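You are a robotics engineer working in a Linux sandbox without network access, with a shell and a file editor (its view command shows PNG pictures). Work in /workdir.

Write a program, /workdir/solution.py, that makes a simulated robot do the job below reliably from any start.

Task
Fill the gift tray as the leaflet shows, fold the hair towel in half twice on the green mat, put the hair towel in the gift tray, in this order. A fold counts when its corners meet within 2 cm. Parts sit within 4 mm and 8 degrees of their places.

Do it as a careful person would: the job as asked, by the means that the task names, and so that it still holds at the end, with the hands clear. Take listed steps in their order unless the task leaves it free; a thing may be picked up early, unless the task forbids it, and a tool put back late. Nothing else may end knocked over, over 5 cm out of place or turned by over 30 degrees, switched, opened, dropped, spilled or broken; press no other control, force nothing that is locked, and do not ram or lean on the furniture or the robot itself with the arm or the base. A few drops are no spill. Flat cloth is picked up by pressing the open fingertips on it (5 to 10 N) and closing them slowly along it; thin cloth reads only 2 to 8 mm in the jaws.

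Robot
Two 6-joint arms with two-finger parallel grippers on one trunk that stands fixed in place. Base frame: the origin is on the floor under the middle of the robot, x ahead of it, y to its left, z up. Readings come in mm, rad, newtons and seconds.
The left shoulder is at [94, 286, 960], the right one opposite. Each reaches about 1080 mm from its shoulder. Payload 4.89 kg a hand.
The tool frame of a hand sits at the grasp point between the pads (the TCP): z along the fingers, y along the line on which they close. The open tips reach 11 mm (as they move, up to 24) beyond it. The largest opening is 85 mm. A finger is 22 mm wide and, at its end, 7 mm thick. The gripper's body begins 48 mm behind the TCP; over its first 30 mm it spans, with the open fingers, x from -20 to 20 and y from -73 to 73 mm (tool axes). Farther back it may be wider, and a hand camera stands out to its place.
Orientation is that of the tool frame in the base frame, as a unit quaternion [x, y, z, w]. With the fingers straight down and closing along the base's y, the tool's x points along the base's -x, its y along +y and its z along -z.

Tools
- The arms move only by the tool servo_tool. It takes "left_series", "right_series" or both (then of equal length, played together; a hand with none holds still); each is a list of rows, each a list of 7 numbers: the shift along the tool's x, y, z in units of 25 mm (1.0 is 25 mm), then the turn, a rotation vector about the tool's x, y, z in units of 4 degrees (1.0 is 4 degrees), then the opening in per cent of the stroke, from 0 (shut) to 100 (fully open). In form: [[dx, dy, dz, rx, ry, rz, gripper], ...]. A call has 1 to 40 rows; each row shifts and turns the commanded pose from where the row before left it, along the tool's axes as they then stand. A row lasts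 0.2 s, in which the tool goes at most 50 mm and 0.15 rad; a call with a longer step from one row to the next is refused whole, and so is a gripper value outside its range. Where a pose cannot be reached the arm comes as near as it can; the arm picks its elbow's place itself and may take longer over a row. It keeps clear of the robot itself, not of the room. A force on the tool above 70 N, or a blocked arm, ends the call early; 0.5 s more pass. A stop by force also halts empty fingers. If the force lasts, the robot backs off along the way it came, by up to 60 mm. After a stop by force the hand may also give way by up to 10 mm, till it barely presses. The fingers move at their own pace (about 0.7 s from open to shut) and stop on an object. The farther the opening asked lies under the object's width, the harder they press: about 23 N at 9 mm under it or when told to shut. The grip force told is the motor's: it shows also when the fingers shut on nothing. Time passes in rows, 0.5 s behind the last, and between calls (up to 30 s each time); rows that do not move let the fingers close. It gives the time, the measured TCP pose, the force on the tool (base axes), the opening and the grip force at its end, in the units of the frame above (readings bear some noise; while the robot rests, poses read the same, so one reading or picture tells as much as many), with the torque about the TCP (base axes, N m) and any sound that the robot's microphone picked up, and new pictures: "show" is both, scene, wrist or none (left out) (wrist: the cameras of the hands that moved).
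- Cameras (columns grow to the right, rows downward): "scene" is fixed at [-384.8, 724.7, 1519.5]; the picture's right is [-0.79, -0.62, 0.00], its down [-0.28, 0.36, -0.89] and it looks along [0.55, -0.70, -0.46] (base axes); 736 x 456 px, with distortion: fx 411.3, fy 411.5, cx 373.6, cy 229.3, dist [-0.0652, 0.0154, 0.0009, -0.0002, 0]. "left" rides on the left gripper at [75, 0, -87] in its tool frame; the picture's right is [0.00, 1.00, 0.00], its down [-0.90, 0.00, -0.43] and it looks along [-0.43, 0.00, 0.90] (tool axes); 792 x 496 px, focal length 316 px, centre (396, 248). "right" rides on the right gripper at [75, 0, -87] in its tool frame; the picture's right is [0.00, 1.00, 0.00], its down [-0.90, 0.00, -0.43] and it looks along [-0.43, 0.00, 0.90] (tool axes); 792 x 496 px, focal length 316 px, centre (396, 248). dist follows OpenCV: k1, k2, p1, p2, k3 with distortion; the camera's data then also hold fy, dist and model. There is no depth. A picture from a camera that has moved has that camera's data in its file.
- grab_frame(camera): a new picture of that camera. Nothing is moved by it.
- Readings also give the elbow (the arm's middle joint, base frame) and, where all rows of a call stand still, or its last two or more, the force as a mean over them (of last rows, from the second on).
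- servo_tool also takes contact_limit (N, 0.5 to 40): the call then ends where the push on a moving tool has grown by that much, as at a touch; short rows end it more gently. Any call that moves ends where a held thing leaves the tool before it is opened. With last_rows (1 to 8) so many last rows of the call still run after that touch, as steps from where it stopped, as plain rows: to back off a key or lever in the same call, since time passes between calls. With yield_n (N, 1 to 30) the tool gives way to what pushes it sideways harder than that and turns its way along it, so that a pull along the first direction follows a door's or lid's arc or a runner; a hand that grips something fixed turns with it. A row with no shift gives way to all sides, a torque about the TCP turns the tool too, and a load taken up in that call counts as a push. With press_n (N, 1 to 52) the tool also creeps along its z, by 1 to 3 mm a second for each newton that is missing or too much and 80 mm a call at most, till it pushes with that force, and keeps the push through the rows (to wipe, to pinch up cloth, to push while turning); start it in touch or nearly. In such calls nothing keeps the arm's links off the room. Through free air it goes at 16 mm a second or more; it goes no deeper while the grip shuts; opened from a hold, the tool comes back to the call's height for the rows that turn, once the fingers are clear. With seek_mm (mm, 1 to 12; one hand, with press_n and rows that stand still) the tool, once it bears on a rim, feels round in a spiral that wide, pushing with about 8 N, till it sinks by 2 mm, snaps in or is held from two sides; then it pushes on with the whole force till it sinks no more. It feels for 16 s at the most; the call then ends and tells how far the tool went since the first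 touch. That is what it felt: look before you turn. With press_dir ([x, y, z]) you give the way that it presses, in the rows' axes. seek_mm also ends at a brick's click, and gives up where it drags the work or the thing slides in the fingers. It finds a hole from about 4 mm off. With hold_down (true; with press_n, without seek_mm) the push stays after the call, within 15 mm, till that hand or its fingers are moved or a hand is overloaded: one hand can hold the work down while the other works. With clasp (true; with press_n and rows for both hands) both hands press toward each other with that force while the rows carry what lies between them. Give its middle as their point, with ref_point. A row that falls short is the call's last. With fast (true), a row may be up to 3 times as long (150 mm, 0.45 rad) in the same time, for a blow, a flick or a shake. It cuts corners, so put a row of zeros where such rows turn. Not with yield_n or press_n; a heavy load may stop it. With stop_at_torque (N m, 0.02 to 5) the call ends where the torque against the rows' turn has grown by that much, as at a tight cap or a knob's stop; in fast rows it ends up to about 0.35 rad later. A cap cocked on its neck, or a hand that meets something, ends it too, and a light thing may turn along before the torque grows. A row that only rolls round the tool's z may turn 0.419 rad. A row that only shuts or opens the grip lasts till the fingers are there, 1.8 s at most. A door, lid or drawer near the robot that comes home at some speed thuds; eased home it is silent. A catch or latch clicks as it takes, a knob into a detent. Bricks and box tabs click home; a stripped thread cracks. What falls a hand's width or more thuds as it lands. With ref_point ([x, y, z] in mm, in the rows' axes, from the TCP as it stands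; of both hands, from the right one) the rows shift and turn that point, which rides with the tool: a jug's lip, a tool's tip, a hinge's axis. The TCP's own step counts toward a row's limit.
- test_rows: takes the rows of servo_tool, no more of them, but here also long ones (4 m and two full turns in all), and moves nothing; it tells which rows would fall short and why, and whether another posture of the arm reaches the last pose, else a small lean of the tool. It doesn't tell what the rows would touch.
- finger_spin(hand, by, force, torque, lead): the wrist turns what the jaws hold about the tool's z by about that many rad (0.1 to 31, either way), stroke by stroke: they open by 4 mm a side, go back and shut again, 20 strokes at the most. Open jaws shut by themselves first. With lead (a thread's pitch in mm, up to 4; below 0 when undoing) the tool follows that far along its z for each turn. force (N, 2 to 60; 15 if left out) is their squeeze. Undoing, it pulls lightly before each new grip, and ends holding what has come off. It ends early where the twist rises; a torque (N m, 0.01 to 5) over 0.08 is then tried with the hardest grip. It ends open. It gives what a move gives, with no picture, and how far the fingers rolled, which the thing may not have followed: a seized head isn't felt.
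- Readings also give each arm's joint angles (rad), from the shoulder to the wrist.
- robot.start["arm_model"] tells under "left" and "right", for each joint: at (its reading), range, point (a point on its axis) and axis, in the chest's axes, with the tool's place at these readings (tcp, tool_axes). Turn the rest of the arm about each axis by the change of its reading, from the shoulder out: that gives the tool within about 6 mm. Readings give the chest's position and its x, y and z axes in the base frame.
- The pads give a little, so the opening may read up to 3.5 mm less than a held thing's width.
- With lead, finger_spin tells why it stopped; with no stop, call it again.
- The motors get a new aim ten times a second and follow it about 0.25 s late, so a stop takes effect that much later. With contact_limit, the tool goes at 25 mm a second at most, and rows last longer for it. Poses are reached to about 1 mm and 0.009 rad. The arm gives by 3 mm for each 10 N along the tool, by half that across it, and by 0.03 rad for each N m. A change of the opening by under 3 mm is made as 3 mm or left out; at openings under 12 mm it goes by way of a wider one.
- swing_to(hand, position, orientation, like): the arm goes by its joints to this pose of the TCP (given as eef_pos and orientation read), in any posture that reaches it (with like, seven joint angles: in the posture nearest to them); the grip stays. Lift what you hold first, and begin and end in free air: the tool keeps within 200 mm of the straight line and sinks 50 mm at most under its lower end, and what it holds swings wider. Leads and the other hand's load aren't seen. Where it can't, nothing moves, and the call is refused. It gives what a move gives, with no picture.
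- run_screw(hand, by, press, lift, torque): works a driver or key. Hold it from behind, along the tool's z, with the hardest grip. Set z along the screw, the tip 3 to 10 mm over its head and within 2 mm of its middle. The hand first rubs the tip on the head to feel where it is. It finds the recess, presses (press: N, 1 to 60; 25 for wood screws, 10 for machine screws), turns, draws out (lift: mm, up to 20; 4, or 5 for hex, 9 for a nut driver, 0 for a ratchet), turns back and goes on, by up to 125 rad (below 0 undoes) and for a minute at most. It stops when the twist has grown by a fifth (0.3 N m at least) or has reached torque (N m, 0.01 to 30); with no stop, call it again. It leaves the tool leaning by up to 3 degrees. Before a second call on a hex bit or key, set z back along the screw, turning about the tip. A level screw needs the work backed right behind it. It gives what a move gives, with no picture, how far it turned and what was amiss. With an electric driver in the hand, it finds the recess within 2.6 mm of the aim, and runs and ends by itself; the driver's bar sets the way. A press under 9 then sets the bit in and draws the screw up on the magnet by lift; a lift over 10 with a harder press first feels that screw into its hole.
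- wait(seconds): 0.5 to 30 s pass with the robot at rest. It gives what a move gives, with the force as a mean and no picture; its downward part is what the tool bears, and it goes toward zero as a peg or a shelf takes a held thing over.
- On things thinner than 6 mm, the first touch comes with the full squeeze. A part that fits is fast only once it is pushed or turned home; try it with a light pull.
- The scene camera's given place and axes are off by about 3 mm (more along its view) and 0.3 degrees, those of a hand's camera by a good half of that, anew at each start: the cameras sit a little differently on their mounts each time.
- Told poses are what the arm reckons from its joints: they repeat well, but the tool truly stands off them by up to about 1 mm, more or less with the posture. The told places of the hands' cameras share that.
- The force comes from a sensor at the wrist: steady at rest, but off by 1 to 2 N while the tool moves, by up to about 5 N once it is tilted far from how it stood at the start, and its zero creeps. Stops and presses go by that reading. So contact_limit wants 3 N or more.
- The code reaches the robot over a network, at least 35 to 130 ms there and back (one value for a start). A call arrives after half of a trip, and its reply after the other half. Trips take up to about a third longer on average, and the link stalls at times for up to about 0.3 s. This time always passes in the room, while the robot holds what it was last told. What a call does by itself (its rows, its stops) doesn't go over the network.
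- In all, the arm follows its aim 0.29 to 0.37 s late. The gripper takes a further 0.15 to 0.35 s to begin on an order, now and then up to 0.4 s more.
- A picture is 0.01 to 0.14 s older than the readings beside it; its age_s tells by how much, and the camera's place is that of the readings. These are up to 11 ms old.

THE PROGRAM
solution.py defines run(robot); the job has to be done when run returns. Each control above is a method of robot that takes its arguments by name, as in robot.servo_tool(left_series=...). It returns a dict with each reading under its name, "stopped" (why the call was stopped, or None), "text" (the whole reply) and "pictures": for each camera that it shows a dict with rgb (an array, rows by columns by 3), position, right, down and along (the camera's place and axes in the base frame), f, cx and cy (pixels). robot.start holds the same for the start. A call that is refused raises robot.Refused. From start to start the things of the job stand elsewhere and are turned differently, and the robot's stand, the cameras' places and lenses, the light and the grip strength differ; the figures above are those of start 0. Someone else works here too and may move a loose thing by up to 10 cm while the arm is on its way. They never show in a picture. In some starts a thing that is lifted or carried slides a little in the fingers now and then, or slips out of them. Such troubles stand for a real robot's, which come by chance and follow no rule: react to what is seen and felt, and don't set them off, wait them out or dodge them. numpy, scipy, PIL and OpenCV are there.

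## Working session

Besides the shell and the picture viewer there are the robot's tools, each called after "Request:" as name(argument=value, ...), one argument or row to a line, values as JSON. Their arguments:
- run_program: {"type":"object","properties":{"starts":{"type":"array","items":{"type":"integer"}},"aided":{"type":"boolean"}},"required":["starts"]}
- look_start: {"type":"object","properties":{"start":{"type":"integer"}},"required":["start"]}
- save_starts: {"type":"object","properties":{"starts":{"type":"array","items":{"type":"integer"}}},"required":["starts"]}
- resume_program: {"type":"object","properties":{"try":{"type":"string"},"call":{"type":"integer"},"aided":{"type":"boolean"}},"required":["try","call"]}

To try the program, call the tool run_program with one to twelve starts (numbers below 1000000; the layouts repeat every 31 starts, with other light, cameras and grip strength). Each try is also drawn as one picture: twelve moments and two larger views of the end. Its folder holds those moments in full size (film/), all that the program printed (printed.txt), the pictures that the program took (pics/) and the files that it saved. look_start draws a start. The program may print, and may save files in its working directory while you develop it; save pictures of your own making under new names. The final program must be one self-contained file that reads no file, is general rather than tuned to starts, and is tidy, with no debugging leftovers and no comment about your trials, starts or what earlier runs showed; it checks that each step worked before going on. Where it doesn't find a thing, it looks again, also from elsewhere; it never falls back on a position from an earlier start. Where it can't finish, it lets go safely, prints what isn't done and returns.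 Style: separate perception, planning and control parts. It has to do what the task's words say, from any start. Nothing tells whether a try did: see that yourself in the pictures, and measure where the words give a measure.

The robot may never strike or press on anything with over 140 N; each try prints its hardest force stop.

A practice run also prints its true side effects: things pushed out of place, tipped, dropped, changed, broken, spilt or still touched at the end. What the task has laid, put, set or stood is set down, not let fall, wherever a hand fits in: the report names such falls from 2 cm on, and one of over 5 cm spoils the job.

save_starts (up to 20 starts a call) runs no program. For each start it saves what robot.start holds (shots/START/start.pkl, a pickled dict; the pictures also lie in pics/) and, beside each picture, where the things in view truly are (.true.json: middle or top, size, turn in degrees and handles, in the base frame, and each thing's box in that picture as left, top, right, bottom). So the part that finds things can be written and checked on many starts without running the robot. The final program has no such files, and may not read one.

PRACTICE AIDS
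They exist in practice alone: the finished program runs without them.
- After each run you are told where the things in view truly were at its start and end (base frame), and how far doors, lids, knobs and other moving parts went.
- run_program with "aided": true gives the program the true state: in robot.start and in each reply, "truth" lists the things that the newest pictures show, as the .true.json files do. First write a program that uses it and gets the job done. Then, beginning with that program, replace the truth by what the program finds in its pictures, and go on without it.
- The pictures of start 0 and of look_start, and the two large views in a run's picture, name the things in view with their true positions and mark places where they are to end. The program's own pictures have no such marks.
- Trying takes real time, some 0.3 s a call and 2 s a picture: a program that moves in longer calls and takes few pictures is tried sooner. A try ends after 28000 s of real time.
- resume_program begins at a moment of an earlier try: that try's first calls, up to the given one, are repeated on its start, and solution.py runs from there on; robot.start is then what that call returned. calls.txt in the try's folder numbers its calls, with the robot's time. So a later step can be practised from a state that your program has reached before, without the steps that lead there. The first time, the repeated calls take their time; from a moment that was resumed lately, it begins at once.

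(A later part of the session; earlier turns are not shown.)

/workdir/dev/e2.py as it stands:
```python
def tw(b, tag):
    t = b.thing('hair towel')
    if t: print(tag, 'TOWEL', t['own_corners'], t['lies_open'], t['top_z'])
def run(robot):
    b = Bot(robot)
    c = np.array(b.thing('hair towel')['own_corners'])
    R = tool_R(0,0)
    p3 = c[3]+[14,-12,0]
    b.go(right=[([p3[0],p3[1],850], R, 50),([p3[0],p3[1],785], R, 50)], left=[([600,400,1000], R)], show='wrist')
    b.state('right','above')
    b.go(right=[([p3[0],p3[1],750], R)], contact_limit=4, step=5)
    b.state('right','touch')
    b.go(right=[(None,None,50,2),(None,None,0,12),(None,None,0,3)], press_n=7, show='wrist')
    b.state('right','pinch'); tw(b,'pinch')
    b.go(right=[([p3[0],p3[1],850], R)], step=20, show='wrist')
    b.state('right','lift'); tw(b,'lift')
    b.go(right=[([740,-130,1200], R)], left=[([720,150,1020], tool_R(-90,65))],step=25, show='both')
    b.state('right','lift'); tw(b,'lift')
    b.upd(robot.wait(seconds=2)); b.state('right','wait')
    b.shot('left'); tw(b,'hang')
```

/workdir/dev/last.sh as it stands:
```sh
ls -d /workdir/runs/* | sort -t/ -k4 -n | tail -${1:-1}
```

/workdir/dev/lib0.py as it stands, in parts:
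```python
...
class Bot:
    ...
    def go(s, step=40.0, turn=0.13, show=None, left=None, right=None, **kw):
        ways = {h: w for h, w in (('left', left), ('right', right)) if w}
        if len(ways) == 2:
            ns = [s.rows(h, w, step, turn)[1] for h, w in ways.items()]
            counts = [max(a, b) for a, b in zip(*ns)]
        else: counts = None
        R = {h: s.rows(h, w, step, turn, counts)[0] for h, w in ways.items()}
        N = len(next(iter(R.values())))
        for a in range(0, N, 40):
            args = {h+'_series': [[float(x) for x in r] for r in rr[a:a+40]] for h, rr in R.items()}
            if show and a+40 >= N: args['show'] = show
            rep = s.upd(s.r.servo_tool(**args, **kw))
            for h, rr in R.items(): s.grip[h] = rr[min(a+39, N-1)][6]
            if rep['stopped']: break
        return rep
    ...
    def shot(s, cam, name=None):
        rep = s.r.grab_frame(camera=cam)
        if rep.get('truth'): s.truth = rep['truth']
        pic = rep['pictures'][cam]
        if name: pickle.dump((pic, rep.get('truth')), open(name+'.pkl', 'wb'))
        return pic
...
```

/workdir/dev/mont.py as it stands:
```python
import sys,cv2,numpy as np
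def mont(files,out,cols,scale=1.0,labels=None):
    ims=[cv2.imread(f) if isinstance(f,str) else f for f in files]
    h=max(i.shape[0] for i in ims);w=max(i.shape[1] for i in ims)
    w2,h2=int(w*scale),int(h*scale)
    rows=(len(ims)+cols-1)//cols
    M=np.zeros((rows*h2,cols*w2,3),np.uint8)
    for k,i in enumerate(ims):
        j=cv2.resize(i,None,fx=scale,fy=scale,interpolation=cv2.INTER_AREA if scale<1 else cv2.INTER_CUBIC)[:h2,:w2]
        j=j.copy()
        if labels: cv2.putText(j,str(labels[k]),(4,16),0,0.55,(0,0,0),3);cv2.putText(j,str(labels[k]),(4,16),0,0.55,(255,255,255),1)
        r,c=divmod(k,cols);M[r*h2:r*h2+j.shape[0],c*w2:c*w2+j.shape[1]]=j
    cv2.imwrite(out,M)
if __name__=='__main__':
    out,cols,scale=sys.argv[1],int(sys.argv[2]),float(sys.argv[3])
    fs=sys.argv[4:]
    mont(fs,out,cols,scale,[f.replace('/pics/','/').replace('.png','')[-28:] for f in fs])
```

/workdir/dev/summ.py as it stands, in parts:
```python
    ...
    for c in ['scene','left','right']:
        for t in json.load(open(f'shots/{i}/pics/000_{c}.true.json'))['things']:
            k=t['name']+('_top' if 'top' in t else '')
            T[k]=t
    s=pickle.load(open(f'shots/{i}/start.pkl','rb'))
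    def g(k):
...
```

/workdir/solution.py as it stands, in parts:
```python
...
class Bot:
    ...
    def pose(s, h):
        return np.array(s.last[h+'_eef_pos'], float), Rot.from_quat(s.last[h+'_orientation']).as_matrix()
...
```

View /workdir/view/a.png

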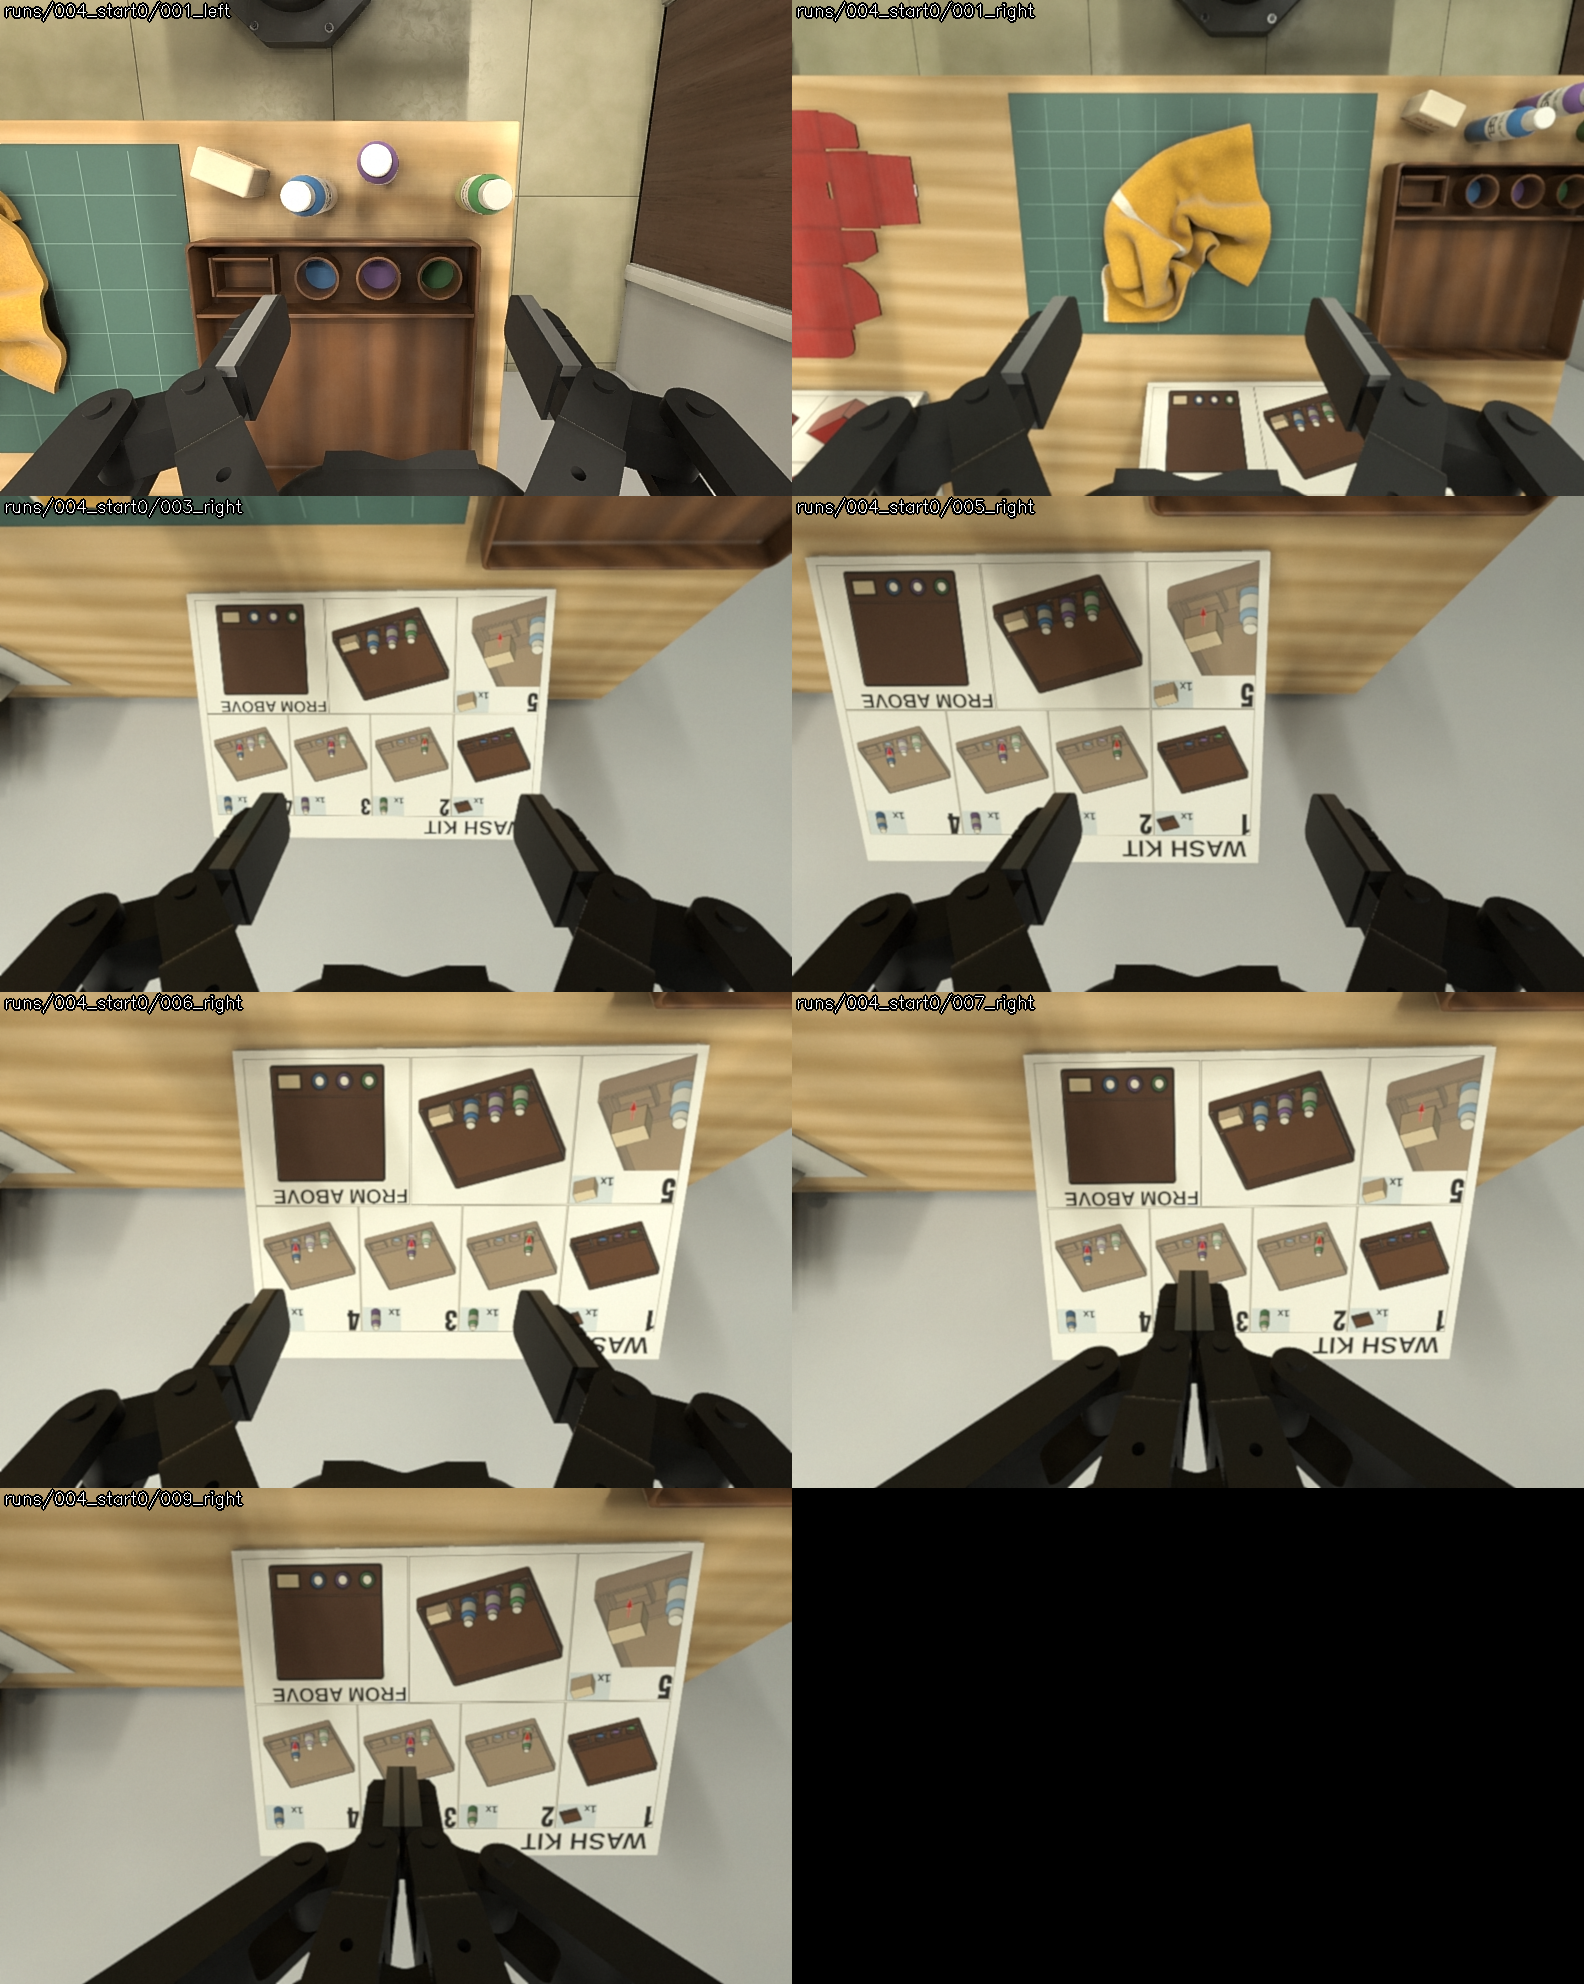

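```bash
cd /workdir; python3 - <<'E'
s=open('dev/lib0.py').read()
s=s.replace("        if len(ways) == 2:\n","        if len(ways) == 2:\n            m = max(len(w) for w in ways.values()); ways = {h: list(w)+[(None,None)]*(m-len(w)) for h, w in ways.items()}\n")
open('dev/lib0.py','w').write(s)
E
cat dev/lib0.py dev/e2.py > solution.py
```

```text
(no output)
```

Request:
run_program(
  starts=[0],
  aided=true,
)

```text
start 0: the program ran to its end; ended at 17 s after 7 calls; force stops 0; side effects: wk towel is still touched; picture: runs/006_start0/film.png
truly, at the start (base frame, mm): mini shampoo middle [654.0, 365.0, 782.0], turned 115.0 degrees; mini conditioner middle [629.0, 277.0, 782.0], turned 74.0 degrees; mini shower gel middle [655.0, 218.0, 782.0], turned -85.0 degrees; wrapped soap middle [635.0, 143.0, 760.0], turned 158.0 degrees; hair towel middle [795.0, -185.0, 762.0], its own corners [[793.0, -189.0, 746.0], [919.0, -281.0, 749.0], [865.0, -75.0, 745.0], [678.0, -76.0, 745.0]], 38% lying open; green mat top [775.0, -155.0, 742.0], turned -90.0 degrees; gift tray top [864.0, 235.0, 745.0], turned 180.0 degrees; gift tray middle [830.0, 235.0, 757.0], turned 180.0 degrees
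truly, at the end (base frame, mm): mini shampoo middle [654.0, 365.0, 782.0], turned 115.0 degrees; mini conditioner middle [629.0, 277.0, 782.0], turned 74.0 degrees; mini shower gel middle [655.0, 218.0, 782.0], turned -85.0 degrees; wrapped soap middle [635.0, 143.0, 760.0], turned 158.0 degrees; hair towel middle [753.0, -136.0, 976.0], its own corners [[676.0, -96.0, 796.0], [815.0, -171.0, 746.0], [687.0, -81.0, 1056.0], [735.0, -88.0, 1202.0]], 15% lying open; green mat top [775.0, -155.0, 742.0], turned -90.0 degrees; gift tray top [864.0, 235.0, 745.0], turned 180.0 degrees; gift tray middle [830.0, 235.0, 757.0], turned 180.0 degrees
above right t 2.5 [692.3, -87.8, 784.7] [-0.001, 1.0, -0.001, 0.002] F [-0.6, 0.6, -0.4] open 42.4 0.0
STOP stopped in row 6 (right hand): the force on the tool changed by as much as was asked; the commanded pose now lies on the row's line, as far along as the tool got
touch right t 4.2 [692.3, -88.0, 769.3] [0.0, 1.0, -0.003, -0.001] F [-0.6, 0.1, 2.7] open 42.8 0.1
pinch right t 9.3 [692.0, -88.3, 770.3] [-0.001, 1.0, 0.0, 0.001] F [0.7, 0.7, 6.7] open 4.4 22.2
pinch TOWEL [[793.0, -189.0, 746.0], [919.0, -281.0, 749.0], [864.0, -72.0, 745.0], [680.0, -64.0, 750.0]] 0.36 809.0
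lift right t 10.8 [691.6, -87.7, 846.6] [0.003, 1.0, 0.001, -0.004] F [0.0, -0.3, -0.8] open 4.4 22.9
lift TOWEL [[793.0, -188.0, 746.0], [919.0, -281.0, 750.0], [838.0, -37.0, 745.0], [671.0, -54.0, 825.0]] 0.36 851.0
lift right t 14.5 [739.3, -129.6, 1200.7] [0.002, 1.0, 0.001, 0.001] F [0.2, -0.3, -1.2] open 4.4 22.9
lift TOWEL [[708.0, -65.0, 798.0], [830.0, -171.0, 748.0], [692.0, -69.0, 1059.0], [732.0, -88.0, 1206.0]] 0.13 1207.0
wait right t 17.1 [739.3, -129.6, 1200.5] [0.001, 1.0, 0.001, 0.001] F [0.3, -0.1, -1.6] open 4.4 22.7
hang TOWEL [[675.0, -97.0, 796.0], [815.0, -170.0, 746.0], [688.0, -82.0, 1056.0], [735.0, -88.0, 1201.0]] 0.15 1206.0
```

```bash
cd /workdir; d=$(bash dev/last.sh); cat $d/printed.txt; python3 dev/mont.py view/a.png 3 0.7 $(ls $d/pics/*.png | grep -v 000_)
```

```text
above right t 2.5 [692.3, -87.8, 784.7] [-0.001, 1.0, -0.001, 0.002] F [-0.6, 0.6, -0.4] open 42.4 0.0
STOP stopped in row 6 (right hand): the force on the tool changed by as much as was asked; the commanded pose now lies on the row's line, as far along as the tool got
touch right t 4.2 [692.3, -88.0, 769.3] [0.0, 1.0, -0.003, -0.001] F [-0.6, 0.1, 2.7] open 42.8 0.1
pinch right t 9.3 [692.0, -88.3, 770.3] [-0.001, 1.0, 0.0, 0.001] F [0.7, 0.7, 6.7] open 4.4 22.2
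pinch TOWEL [[793.0, -189.0, 746.0], [919.0, -281.0, 749.0], [864.0, -72.0, 745.0], [680.0, -64.0, 750.0]] 0.36 809.0
lift right t 10.8 [691.6, -87.7, 846.6] [0.003, 1.0, 0.001, -0.004] F [0.0, -0.3, -0.8] open 4.4 22.9
lift TOWEL [[793.0, -188.0, 746.0], [919.0, -281.0, 750.0], [838.0, -37.0, 745.0], [671.0, -54.0, 825.0]] 0.36 851.0
lift right t 14.5 [739.3, -129.6, 1200.7] [0.002, 1.0, 0.001, 0.001] F [0.2, -0.3, -1.2] open 4.4 22.9
lift TOWEL [[708.0, -65.0, 798.0], [830.0, -171.0, 748.0], [692.0, -69.0, 1059.0], [732.0, -88.0, 1206.0]] 0.13 1207.0
wait right t 17.1 [739.3, -129.6, 1200.5] [0.001, 1.0, 0.001, 0.001] F [0.3, -0.1, -1.6] open 4.4 22.7
hang TOWEL [[675.0, -97.0, 796.0], [815.0, -170.0, 746.0], [688.0, -82.0, 1056.0], [735.0, -88.0, 1201.0]] 0.15 1206.0
```

View /workdir/view/a.png

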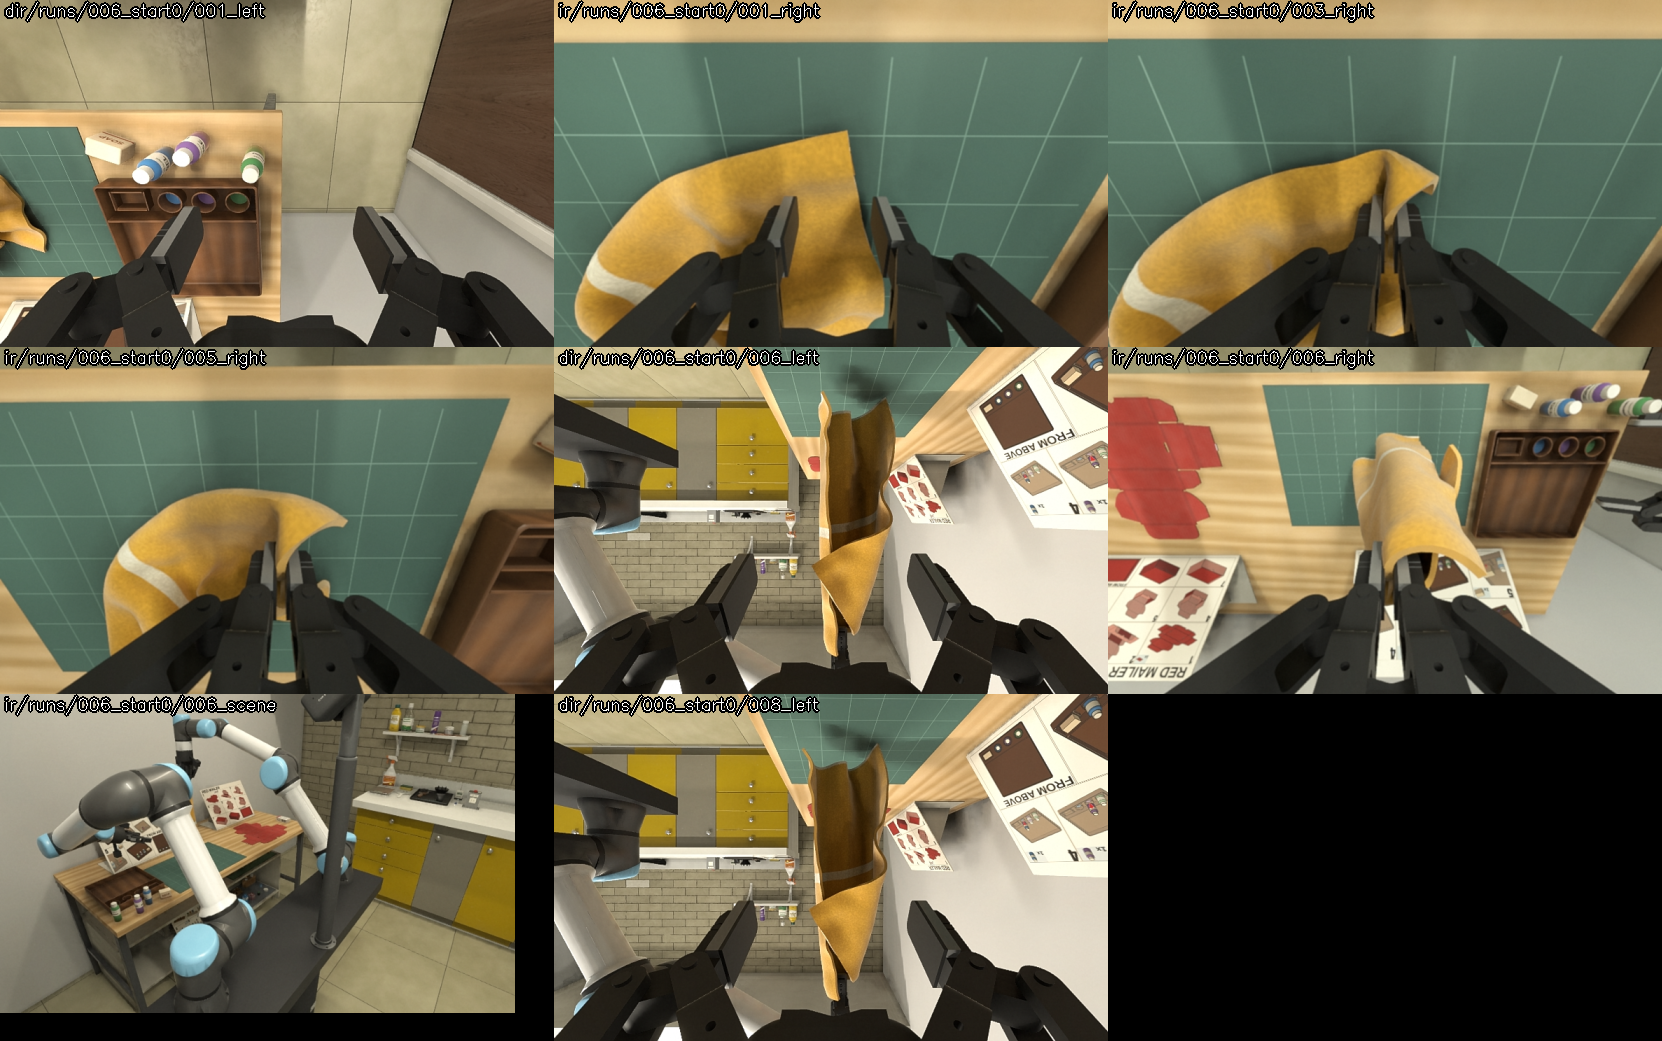

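```bash
cd /workdir
cat > dev/geo.py <<'E'
import numpy as np, cv2
def proj(pic, P):
    P=np.asarray(P,float); d=P-np.array(pic['position']); z=d@np.array(pic['along'])
    x=d@np.array(pic['right'])/z; y=d@np.array(pic['down'])/z
    if 'dist' in pic:
        k1,k2,p1,p2,k3=pic['dist']; r=x*x+y*y; s=1+k1*r+k2*r*r+k3*r**3
        x,y=x*s+2*p1*x*y+p2*(r+2*x*x), y*s+p1*(r+2*y*y)+2*p2*x*y
    return np.stack([pic['f']*x+pic['cx'], pic.get('fy',pic['f'])*y+pic['cy']],-1)
def ortho(pic, c, yaw, z, w, h, res=1.0):
    """picture's up = heading yaw"""
    a=np.radians(yaw); f=np.array([np.cos(a),np.sin(a)]); l=np.array([-f[1],f[0]])
    u,v=np.meshgrid((np.arange(int(w/res))-w/res/2)*res,(np.arange(int(h/res))-h/res/2)*res)
    P=np.dstack([c[0]-u*l[0]-v*f[0], c[1]-u*l[1]-v*f[1], np.full(u.shape,z)])
    q=proj(pic,P).astype(np.float32)
    im=cv2.remap(np.ascontiguousarray(pic['rgb'][...,::-1]),q[...,0],q[...,1],cv2.INTER_CUBIC)
    def to(p): d=np.array(p[:2])-np.array(c[:2]); return (int(round(-d@l/res+w/res/2)),int(round(-d@f/res+h/res/2)))
    return im,to
E
cat > dev/heaps.py <<'E'
import sys,json,pickle; sys.path.insert(0,'dev')
from geo import *; from mont import mont
ims=[];lab=[]
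for i in range(31):
    s=pickle.load(open(f'shots/{i}/start.pkl','rb')); T={}
    for c in ['scene','left','right']:
        for t in json.load(open(f'shots/{i}/pics/000_{c}.true.json'))['things']: T[t['name']]=t
    t=T['hair towel']; yaw={3:90,17:90,18:90,24:90,20:45}.get(i,0)
    cam='left' if yaw else 'right'
    im,to=ortho(s['pictures'][cam],t['centre'],yaw,746,340,340,1.3)
    for k,p in enumerate(t['own_corners']):
        cv2.circle(im,to(p),3,(0,0,255),-1); cv2.putText(im,f'{k}'+('' if p[2]<750 else f':{p[2]-745:.0f}'),to(p),0,0.5,(255,0,0),2)
    ims.append(im);lab.append(i)
mont(ims,'view/a.png',7,1.0,lab)
E
python3 dev/heaps.py
```

```text
(no output)
```

View /workdir/view/a.png

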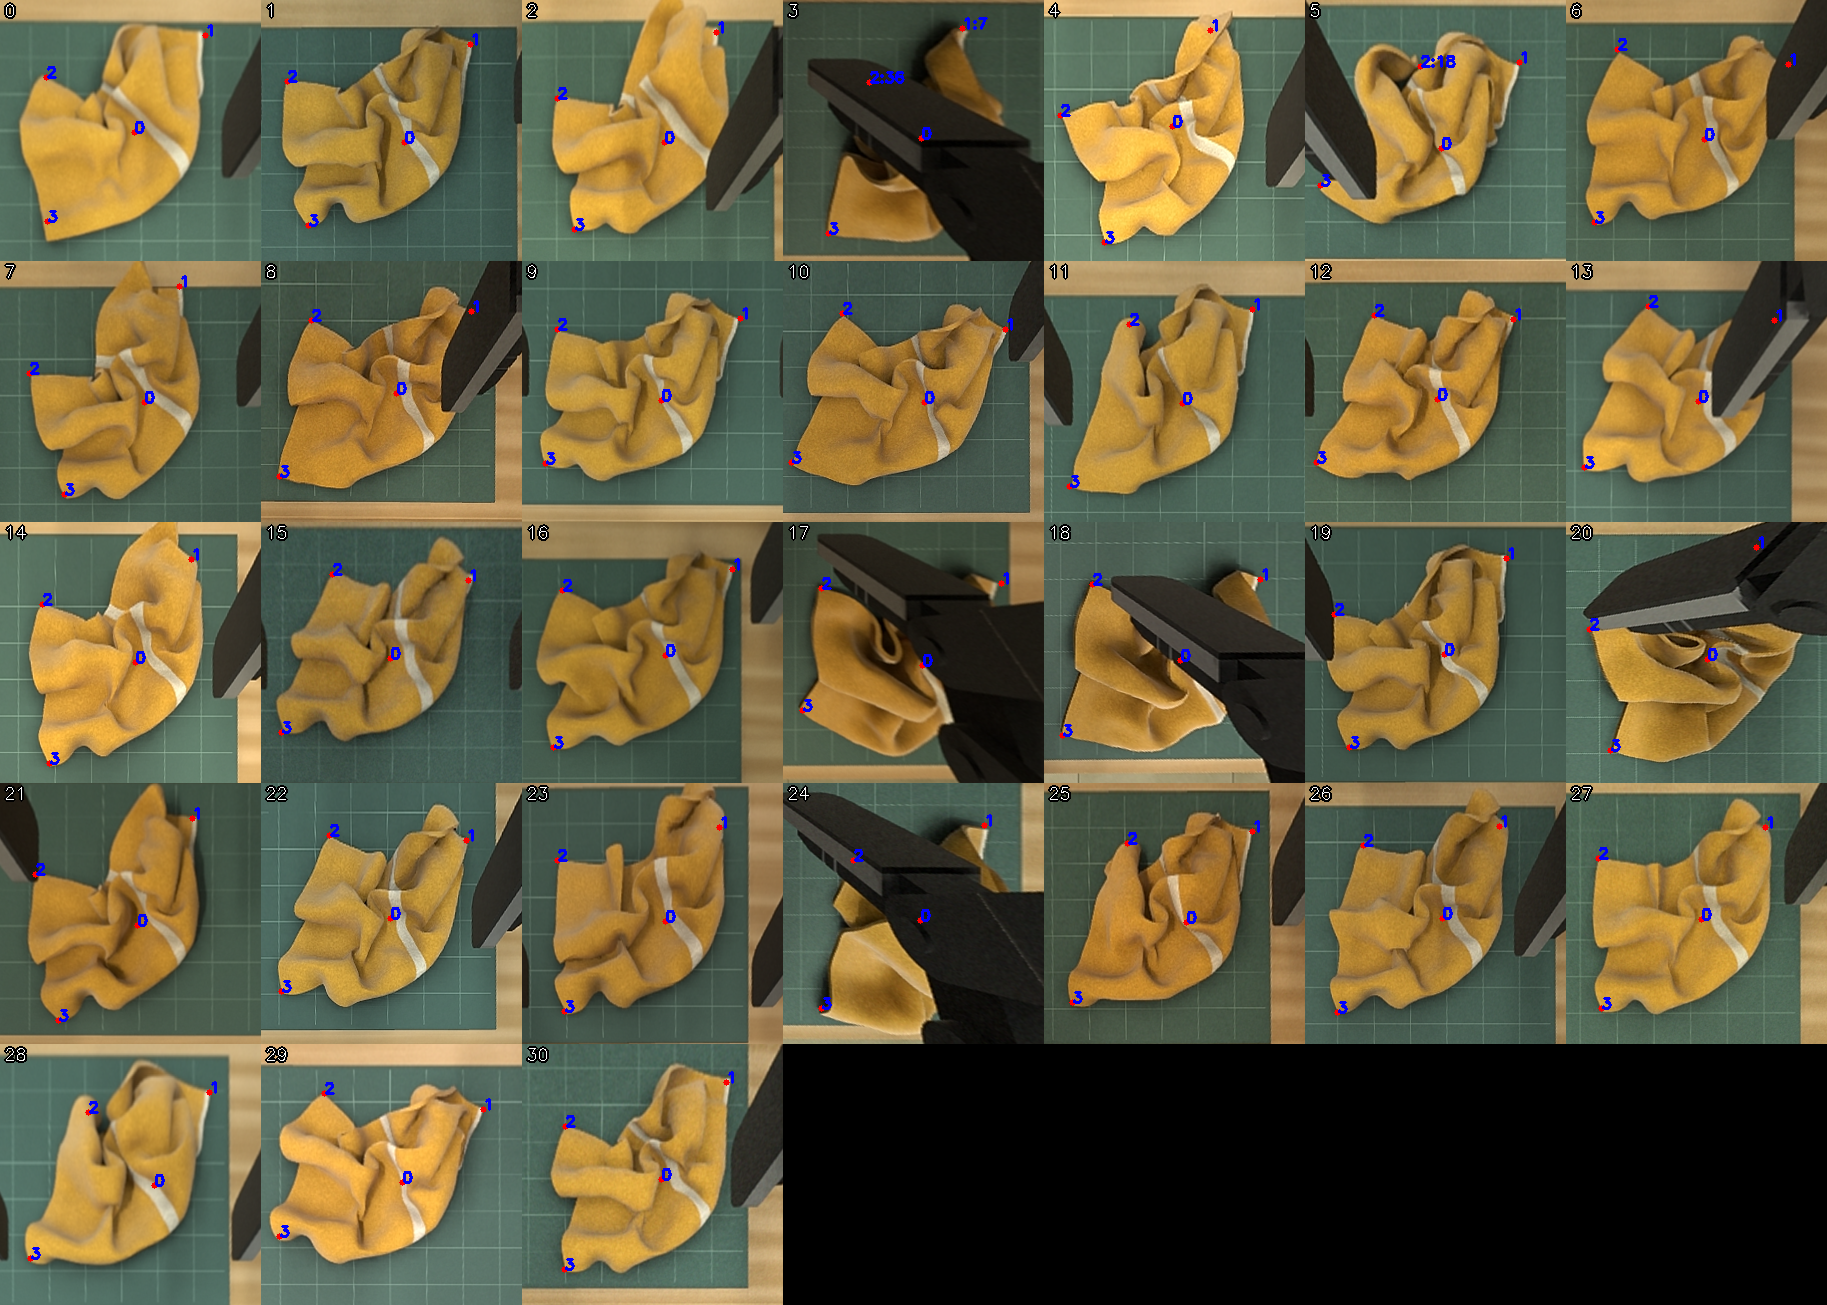

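```bash
cd /workdir
cat > dev/p1_base.py <<'E'
import itertools
from dataclasses import dataclass

import cv2
import numpy as np
from scipy import ndimage, optimize
from scipy.spatial.transform import Rotation

HANDS = ("left", "right")
UP = np.array([0.0, 0.0, 1.0])


# ---------------------------------------------------------------- geometry

def unit(v):
    v = np.asarray(v, float)
    return v / max(np.linalg.norm(v), 1e-9)


def length(v):
    return float(np.linalg.norm(v))


def heading(angle):
    return np.array([np.cos(angle), np.sin(angle)])


def bearing(v):
    return float(np.arctan2(v[1], v[0]))


def leftward(v):
    return np.array([-v[1], v[0]])


def wrap(angle, period=2 * np.pi):
    return (angle + period / 2) % period - period / 2


def at(xy, z):
    return np.array([xy[0], xy[1], z], float)


def turn(axis, angle):
    return Rotation.from_rotvec(unit(axis) * angle).as_matrix()


def tool_axes(yaw, tilt=0.0):
    """Fingers down, the camera facing `yaw`; `tilt` swings the fingertips that way too."""
    return turn(UP, yaw) @ turn([0, 1, 0], -tilt) @ np.diag([-1.0, 1.0, -1.0])


@dataclass
class Pose:
    p: np.ndarray
    R: np.ndarray

    def shifted(self, by):
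        return Pose(self.p + by, self.R)

    def toward(self, other, share):
        spin = Rotation.from_matrix(self.R.T @ other.R).as_rotvec()
        return Pose(self.p + share * (other.p - self.p),
                    self.R @ Rotation.from_rotvec(share * spin).as_matrix())

    def angle_to(self, other):
        return float(Rotation.from_matrix(self.R.T @ other.R).magnitude())


def other_hand(hand):
    return HANDS[1 - HANDS.index(hand)]


class Arm:
    """Closed-form kinematics of one arm in its elbow-up posture."""

    def __init__(self, model, chest):
        pts = np.array(model["point"], float) + chest
        axis = np.array(model["axis"], float)
        self.base = pts[0]
        self.limits = np.array(model["range"], float)[[0, 1, 3, 4, 5, 6]]
        self.mirror = -axis[0][2]
        side = axis[1]

        def in_plane(a, b):
            return length((b - a) - ((b - a) @ side) * side)

        self.upper = in_plane(pts[1], pts[3])
        self.fore = in_plane(pts[3], pts[4])
        self.shoulder_offset = (pts[1] - pts[0]) @ side
        self.wrist_offset = (pts[5] - pts[0]) @ side
        self.wrist = (pts[6] - pts[5]) @ axis[5] * self.mirror
        self.hand = (np.array(model["tcp"]) + chest - pts[5]) @ np.array(model["tool_axes"])[2]

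    def solve(self, pose):
        """Joint angles and link points for a pose, or None where it is out of reach."""
        z = pose.R[:, 2]
        centre = pose.p - self.hand * z
        radius = length((centre - self.base)[:2])
        if radius < 1.5 * abs(self.wrist_offset):
            return None
        azimuth = bearing(centre - self.base) - np.arcsin(self.wrist_offset / radius)
        ahead = at(heading(azimuth), 0.0)
        side = np.cross(UP, ahead)
        if abs(z @ side) > 0.95:
            return None
        neck = unit(np.cross(z, side))
        wrist = centre - self.wrist * neck - self.wrist_offset * side
        r, h = (wrist - self.base) @ ahead, wrist[2] - self.base[2]
        bend = (r * r + h * h - self.upper ** 2 - self.fore ** 2) / (2 * self.upper * self.fore)
        if abs(bend) > 1:
            return None
        bend = np.arccos(bend)
        lift = np.arctan2(r, h) - np.arctan2(self.fore * np.sin(bend), self.upper + self.fore * np.cos(bend))
        pitch = np.arctan2(neck[2], neck @ ahead)
        roll = np.arctan2(pose.R[:, 1] @ neck, -pose.R[:, 0] @ neck)
        joints = np.array([-self.mirror * azimuth, lift, bend, lift + bend + pitch,
                           np.arccos(-self.mirror * z @ side), -self.mirror * roll])
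        elbow = self.base + self.upper * (np.sin(lift) * ahead + np.cos(lift) * UP)
        return joints, dict(side=side, elbow=elbow, wrist=wrist, neck=neck, centre=centre)
E
cat > dev/t_kin.py <<'E'
import pickle
exec(open('dev/p1_base.py').read())
for i in (0,3,20):
    s=pickle.load(open(f'shots/{i}/start.pkl','rb'))
    for h in HANDS:
        A=Arm(s['arm_model'][h],np.array(s['chest position']))
        P=Pose(np.array(s[h+'_eef_pos']),Rotation.from_quat(s[h+'_orientation']).as_matrix())
        j,l=A.solve(P); print(h,np.round(j,3),s[h+'_joint angles'],np.round(l['elbow']),s[h+'_elbow'])
    print({k:np.round(v,1) for k,v in vars(A).items() if k!='limits'})
s=pickle.load(open(f'shots/0/start.pkl','rb'))
A=Arm(s['arm_model']['right'],np.array(s['chest position']))
print(A.solve(Pose(np.array([780.6, -155.1, 1079.1]),Rotation.from_quat([-0.001, 0.991, 0.001, -0.131]).as_matrix()))[0], [0.164, 0.988, 0.0, 0.206, 0.934, 1.527, 0.155])
A=Arm(s['arm_model']['left'],np.array(s['chest position']))
print(A.solve(Pose(np.array([700.7, 290.2, 948.9]),Rotation.from_quat([0.001, 0.991, 0.001, -0.131]).as_matrix()))[0],[-0.005, 0.571, 0.0, 1.281, 1.588, 1.574, -0.007])
E
python3 dev/t_kin.py
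```

```text
left [-0.25   0.086  1.67   1.756  1.571 -0.254] [-0.25, 0.086, 0.0, 1.67, 1.758, 1.571, -0.251] [  95.  429. 1383.] [96.9, 421.9, 1382.9]
right [0.287 0.144 1.651 1.796 1.569 0.285] [0.286, 0.145, 0.0, 1.651, 1.796, 1.569, 0.284] [ 119. -403. 1381.] [116.0, -396.0, 1381.1]
{'base': array([  60. , -420.1,  959.9]), 'mirror': np.float64(-1.0), 'upper': np.float64(425.0), 'fore': np.float64(392.0), 'shoulder_offset': np.float64(138.1), 'wrist_offset': np.float64(134.0), 'wrist': np.float64(100.0), 'hand': np.float64(242.1)}
left [-0.333 -0.049  1.828  1.779  1.571 -0.333] [-0.333, -0.049, 0.0, 1.829, 1.778, 1.571, -0.333] [  40.  413. 1385.] [42.0, 405.9, 1384.1]
right [0.289 0.178 1.736 1.915 1.571 0.289] [0.29, 0.18, 0.0, 1.735, 1.915, 1.571, 0.29] [ 132. -398. 1378.] [130.1, -392.0, 1378.1]
{'base': array([  60. , -419.9,  960. ]), 'mirror': np.float64(-1.0), 'upper': np.float64(425.0), 'fore': np.float64(392.0), 'shoulder_offset': np.float64(138.0), 'wrist_offset': np.float64(134.0), 'wrist': np.float64(100.0), 'hand': np.float64(242.0)}
left [0.435 0.301 1.44  1.74  1.571 0.435] [0.435, 0.302, 0.0, 1.44, 1.74, 1.571, 0.435] [ 174.  367. 1366.] [171.0, 360.9, 1365.8]
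right [-0.219  0.023  1.897  1.92   1.571 -0.219] [-0.22, 0.023, 0.0, 1.897, 1.92, 1.571, -0.22] [  70. -422. 1385.] [71.1, -415.0, 1385.1]
{'base': array([  60. , -420.2,  960. ]), 'mirror': np.float64(-1.0), 'upper': np.float64(425.0), 'fore': np.float64(391.9), 'shoulder_offset': np.float64(138.0), 'wrist_offset': np.float64(133.9), 'wrist': np.float64(100.0), 'hand': np.float64(242.1)}
[0.16288726 0.98973375 0.20143004 0.93190076 1.52694598 0.15515175] [0.164, 0.988, 0.0, 0.206, 0.934, 1.527, 0.155]
[-0.00540862  0.57126388  1.28058115  1.58900694  1.57444735 -0.00694418] [-0.005, 0.571, 0.0, 1.281, 1.588, 1.574, -0.007]
```

```bash
cd /workdir; cat > dev/p2_control.py <<'E'


# ----------------------------------------------------------------- control

ROW_TIME = 0.2
STROKE = 85.0
GIVE = 0.3          # mm that the arm yields along the tool for each newton


class Hands:
    """Turns poses in the base frame into servo rows and keeps the latest readings."""

    def __init__(self, robot):
        self.robot = robot
        self.reply = robot.start
        self.aim = {h: self.pose(h) for h in HANDS}
        self.jaws = {h: min(self.opening(h), STROKE) for h in HANDS}

    def pose(self, hand):
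        return Pose(np.array(self.reply[hand + "_eef_pos"], float),
                    Rotation.from_quat(self.reply[hand + "_orientation"]).as_matrix())

    def opening(self, hand):
        return float(self.reply[hand + "_opening"])

    def force(self, hand):
        return np.array(self.reply[hand + "_wrist_force"], float)

    def rows(self, hand, poses, openings):
        rows, now = [], self.aim[hand]
        for pose, opening in zip(poses, openings):
            shift = now.R.T @ (pose.p - now.p) / 25.0
            spin = Rotation.from_matrix(now.R.T @ pose.R).as_rotvec(degrees=True) / 4.0
            rows.append([float(v) for v in (*shift, *spin, np.clip(opening / STROKE * 100, 0, 100))])
            now = pose
        return rows

    def play(self, tracks, jaws=None, **options):
        """Run one pose a row for each hand; `jaws` gives each hand's opening, row by row."""
        count = len(next(iter(tracks.values())))
        jaws = {h: (jaws or {}).get(h, [self.jaws[h]] * count) for h in tracks}
        for first in range(0, count, 40):
            part = slice(first, first + 40)
            series = {h + "_series": self.rows(h, tracks[h][part], jaws[h][part]) for h in tracks}
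            self.reply = self.robot.servo_tool(**series, **options)
            for hand in tracks:
                aim, now = tracks[hand][part][-1], self.pose(hand)
                if "press_n" in options:
                    aim = now.shifted(GIVE * options["press_n"] * np.array(now.R[:, 2]))
                elif self.reply["stopped"] or length(aim.p - now.p) > 2 or aim.angle_to(now) > 0.015:
                    aim = now
                self.aim[hand], self.jaws[hand] = aim, jaws[hand][part][-1]
            if self.reply["stopped"]:
                return False
        return True

    def move(self, ways, speed=200.0, jaws=None, **options):
        """Go through each hand's waypoints in step; `jaws` is the opening to reach on the way."""
        tracks = {h: [] for h in ways}
        legs = max(len(way) for way in ways.values())
        stops = {h: [self.aim[h]] + list(way) + [way[-1]] * (legs - len(way)) for h, way in ways.items()}
        for leg in range(legs):
            ends = [s[leg:leg + 2] for s in stops.values()]
            count = max(max(length(b.p - a.p) / (speed * ROW_TIME), a.angle_to(b) / 0.14) for a, b in ends)
            count = max(1, int(np.ceil(count - 1e-6)))
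            for track, (a, b) in zip(tracks.values(), ends):
                track += [a.toward(b, (k + 1) / count) for k in range(count)]
        jaws = {h: [v] * len(tracks[h]) for h, v in (jaws or {}).items()}
        return self.play(tracks, jaws, **options)

    def work_jaws(self, openings, rows=1, rest=3, **options):
        """Change the openings over so many rows with the hands at rest."""
        jaws = {h: list(np.linspace(self.jaws[h], v, rows + 1)[1:]) + [v] * rest for h, v in openings.items()}
        return self.play({h: [self.aim[h]] * (rows + rest) for h in openings}, jaws, **options)

    def picture(self, camera):
        return self.robot.grab_frame(camera=camera)["pictures"][camera]
E
cat > dev/x_common.py <<'E'


import pickle, time
D = np.radians
class XH(Hands):
    def __init__(s, robot):
        super().__init__(robot); s.truth = robot.start.get('truth')
        s.arms = {h: Arm(robot.start['arm_model'][h], np.array(robot.start['chest position'])) for h in HANDS} if 'arm_model' in robot.start else None
    def play(s, *a, **k):
        ok = super().play(*a, **k)
        if s.reply.get('truth'): s.truth = s.reply['truth']
        if not ok: print('  STOP', s.reply['stopped'][:110])
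        for key in s.reply:
            if 'short' in key or 'sound' in key or 'heard' in key: print('  NOTE', key, s.reply[key])
        return ok
    def picture(s, cam, name=None):
        rep = s.robot.grab_frame(camera=cam)
        if rep.get('truth'): s.truth = rep['truth']
        if name: pickle.dump((rep['pictures'][cam], rep.get('truth')), open(name + '.pkl', 'wb'))
        return rep['pictures'][cam]
    def thing(s, name):
        for t in s.truth:
            if t['name'] == name: return t
    def corners(s): return np.array(s.thing('hair towel')['own_corners'])
    def st(s, tag):
        t = s.thing('hair towel')
        print(f"{tag} t={s.reply['time']}", *[f"{h[0]}:{np.round(s.pose(h).p).astype(int).tolist()} F{s.force(h).tolist()} o={s.opening(h)}" for h in HANDS])
        if t: print('     tw', np.array(t['own_corners']).astype(int).tolist(), t['lies_open'], t['top_z'])
    def pinch(s, poses, opening=40, press=7, rows=8, touch=True):
        s.move({h: [Pose(at(p.p, 850), p.R), Pose(at(p.p, 785), p.R)] for h, p in poses.items()}, jaws={h: opening for h in poses})
        for h, p in poses.items():
            s.move({h: [Pose(at(p.p, 750), p.R)]}, speed=25, contact_limit=4)
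        s.st('touch')
        s.work_jaws({h: 0 for h in poses}, rows=rows, press_n=press)
def ease(n):
    return [(1 - np.cos(np.pi * (k + 1) / n)) / 2 for k in range(n)]
E
cat > dev/e3.py <<'E'
def run(robot):
    b = XH(robot)
    c = b.corners()
    # long edge: left on corner 2, right on corner 1
    L = Pose(at(c[2][:2] + [-14, -4], 770), tool_axes(D(-30), D(22)))
    R = Pose(at(c[1][:2] + [-12, 12], 770), tool_axes(D(10), D(5)))
    print([b.arms[h].solve(p)[0].round(2) for h, p in zip(HANDS, (L, R))])
    b.move({'left': [Pose(at(L.p + [0, 60, 0], 950), L.R)], 'right': [Pose(at(R.p, 950), R.R)]})
    b.pinch({'left': L, 'right': R}, opening=36)
    b.picture('left'); b.picture('right'); b.st('pinched')
    b.move({'left': [Pose(at(L.p, 850), L.R), Pose(np.array([780, -10, 1090.]), tool_axes(D(-45), D(20)))],
            'right': [Pose(at(R.p, 850), R.R), Pose(np.array([780, -300, 1090.]), tool_axes(D(45), D(20)))]}, speed=120)
    b.picture('left'); b.st('lifted')
    for k in range(8):
        b.move({'left': [b.aim['left'].shifted([0, 7, 0])], 'right': [b.aim['right'].shifted([0, -7, 0])]}, speed=25)
        b.st('stretch')
        if abs(b.force('left')[1] - b.force('right')[1]) > 6 or min(b.opening(h) for h in HANDS) < 1: break
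    b.picture('left'); b.picture('right'); b.picture('scene'); b.st('stretched')
E
cat > dev/mk.sh <<'E'
cd /workdir; cat dev/p1_base.py dev/p2_control.py dev/x_common.py "$@" > solution.py; python3 -m py_compile solution.py; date
E
bash dev/mk.sh dev/e3.py
```

```text
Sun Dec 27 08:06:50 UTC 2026
```

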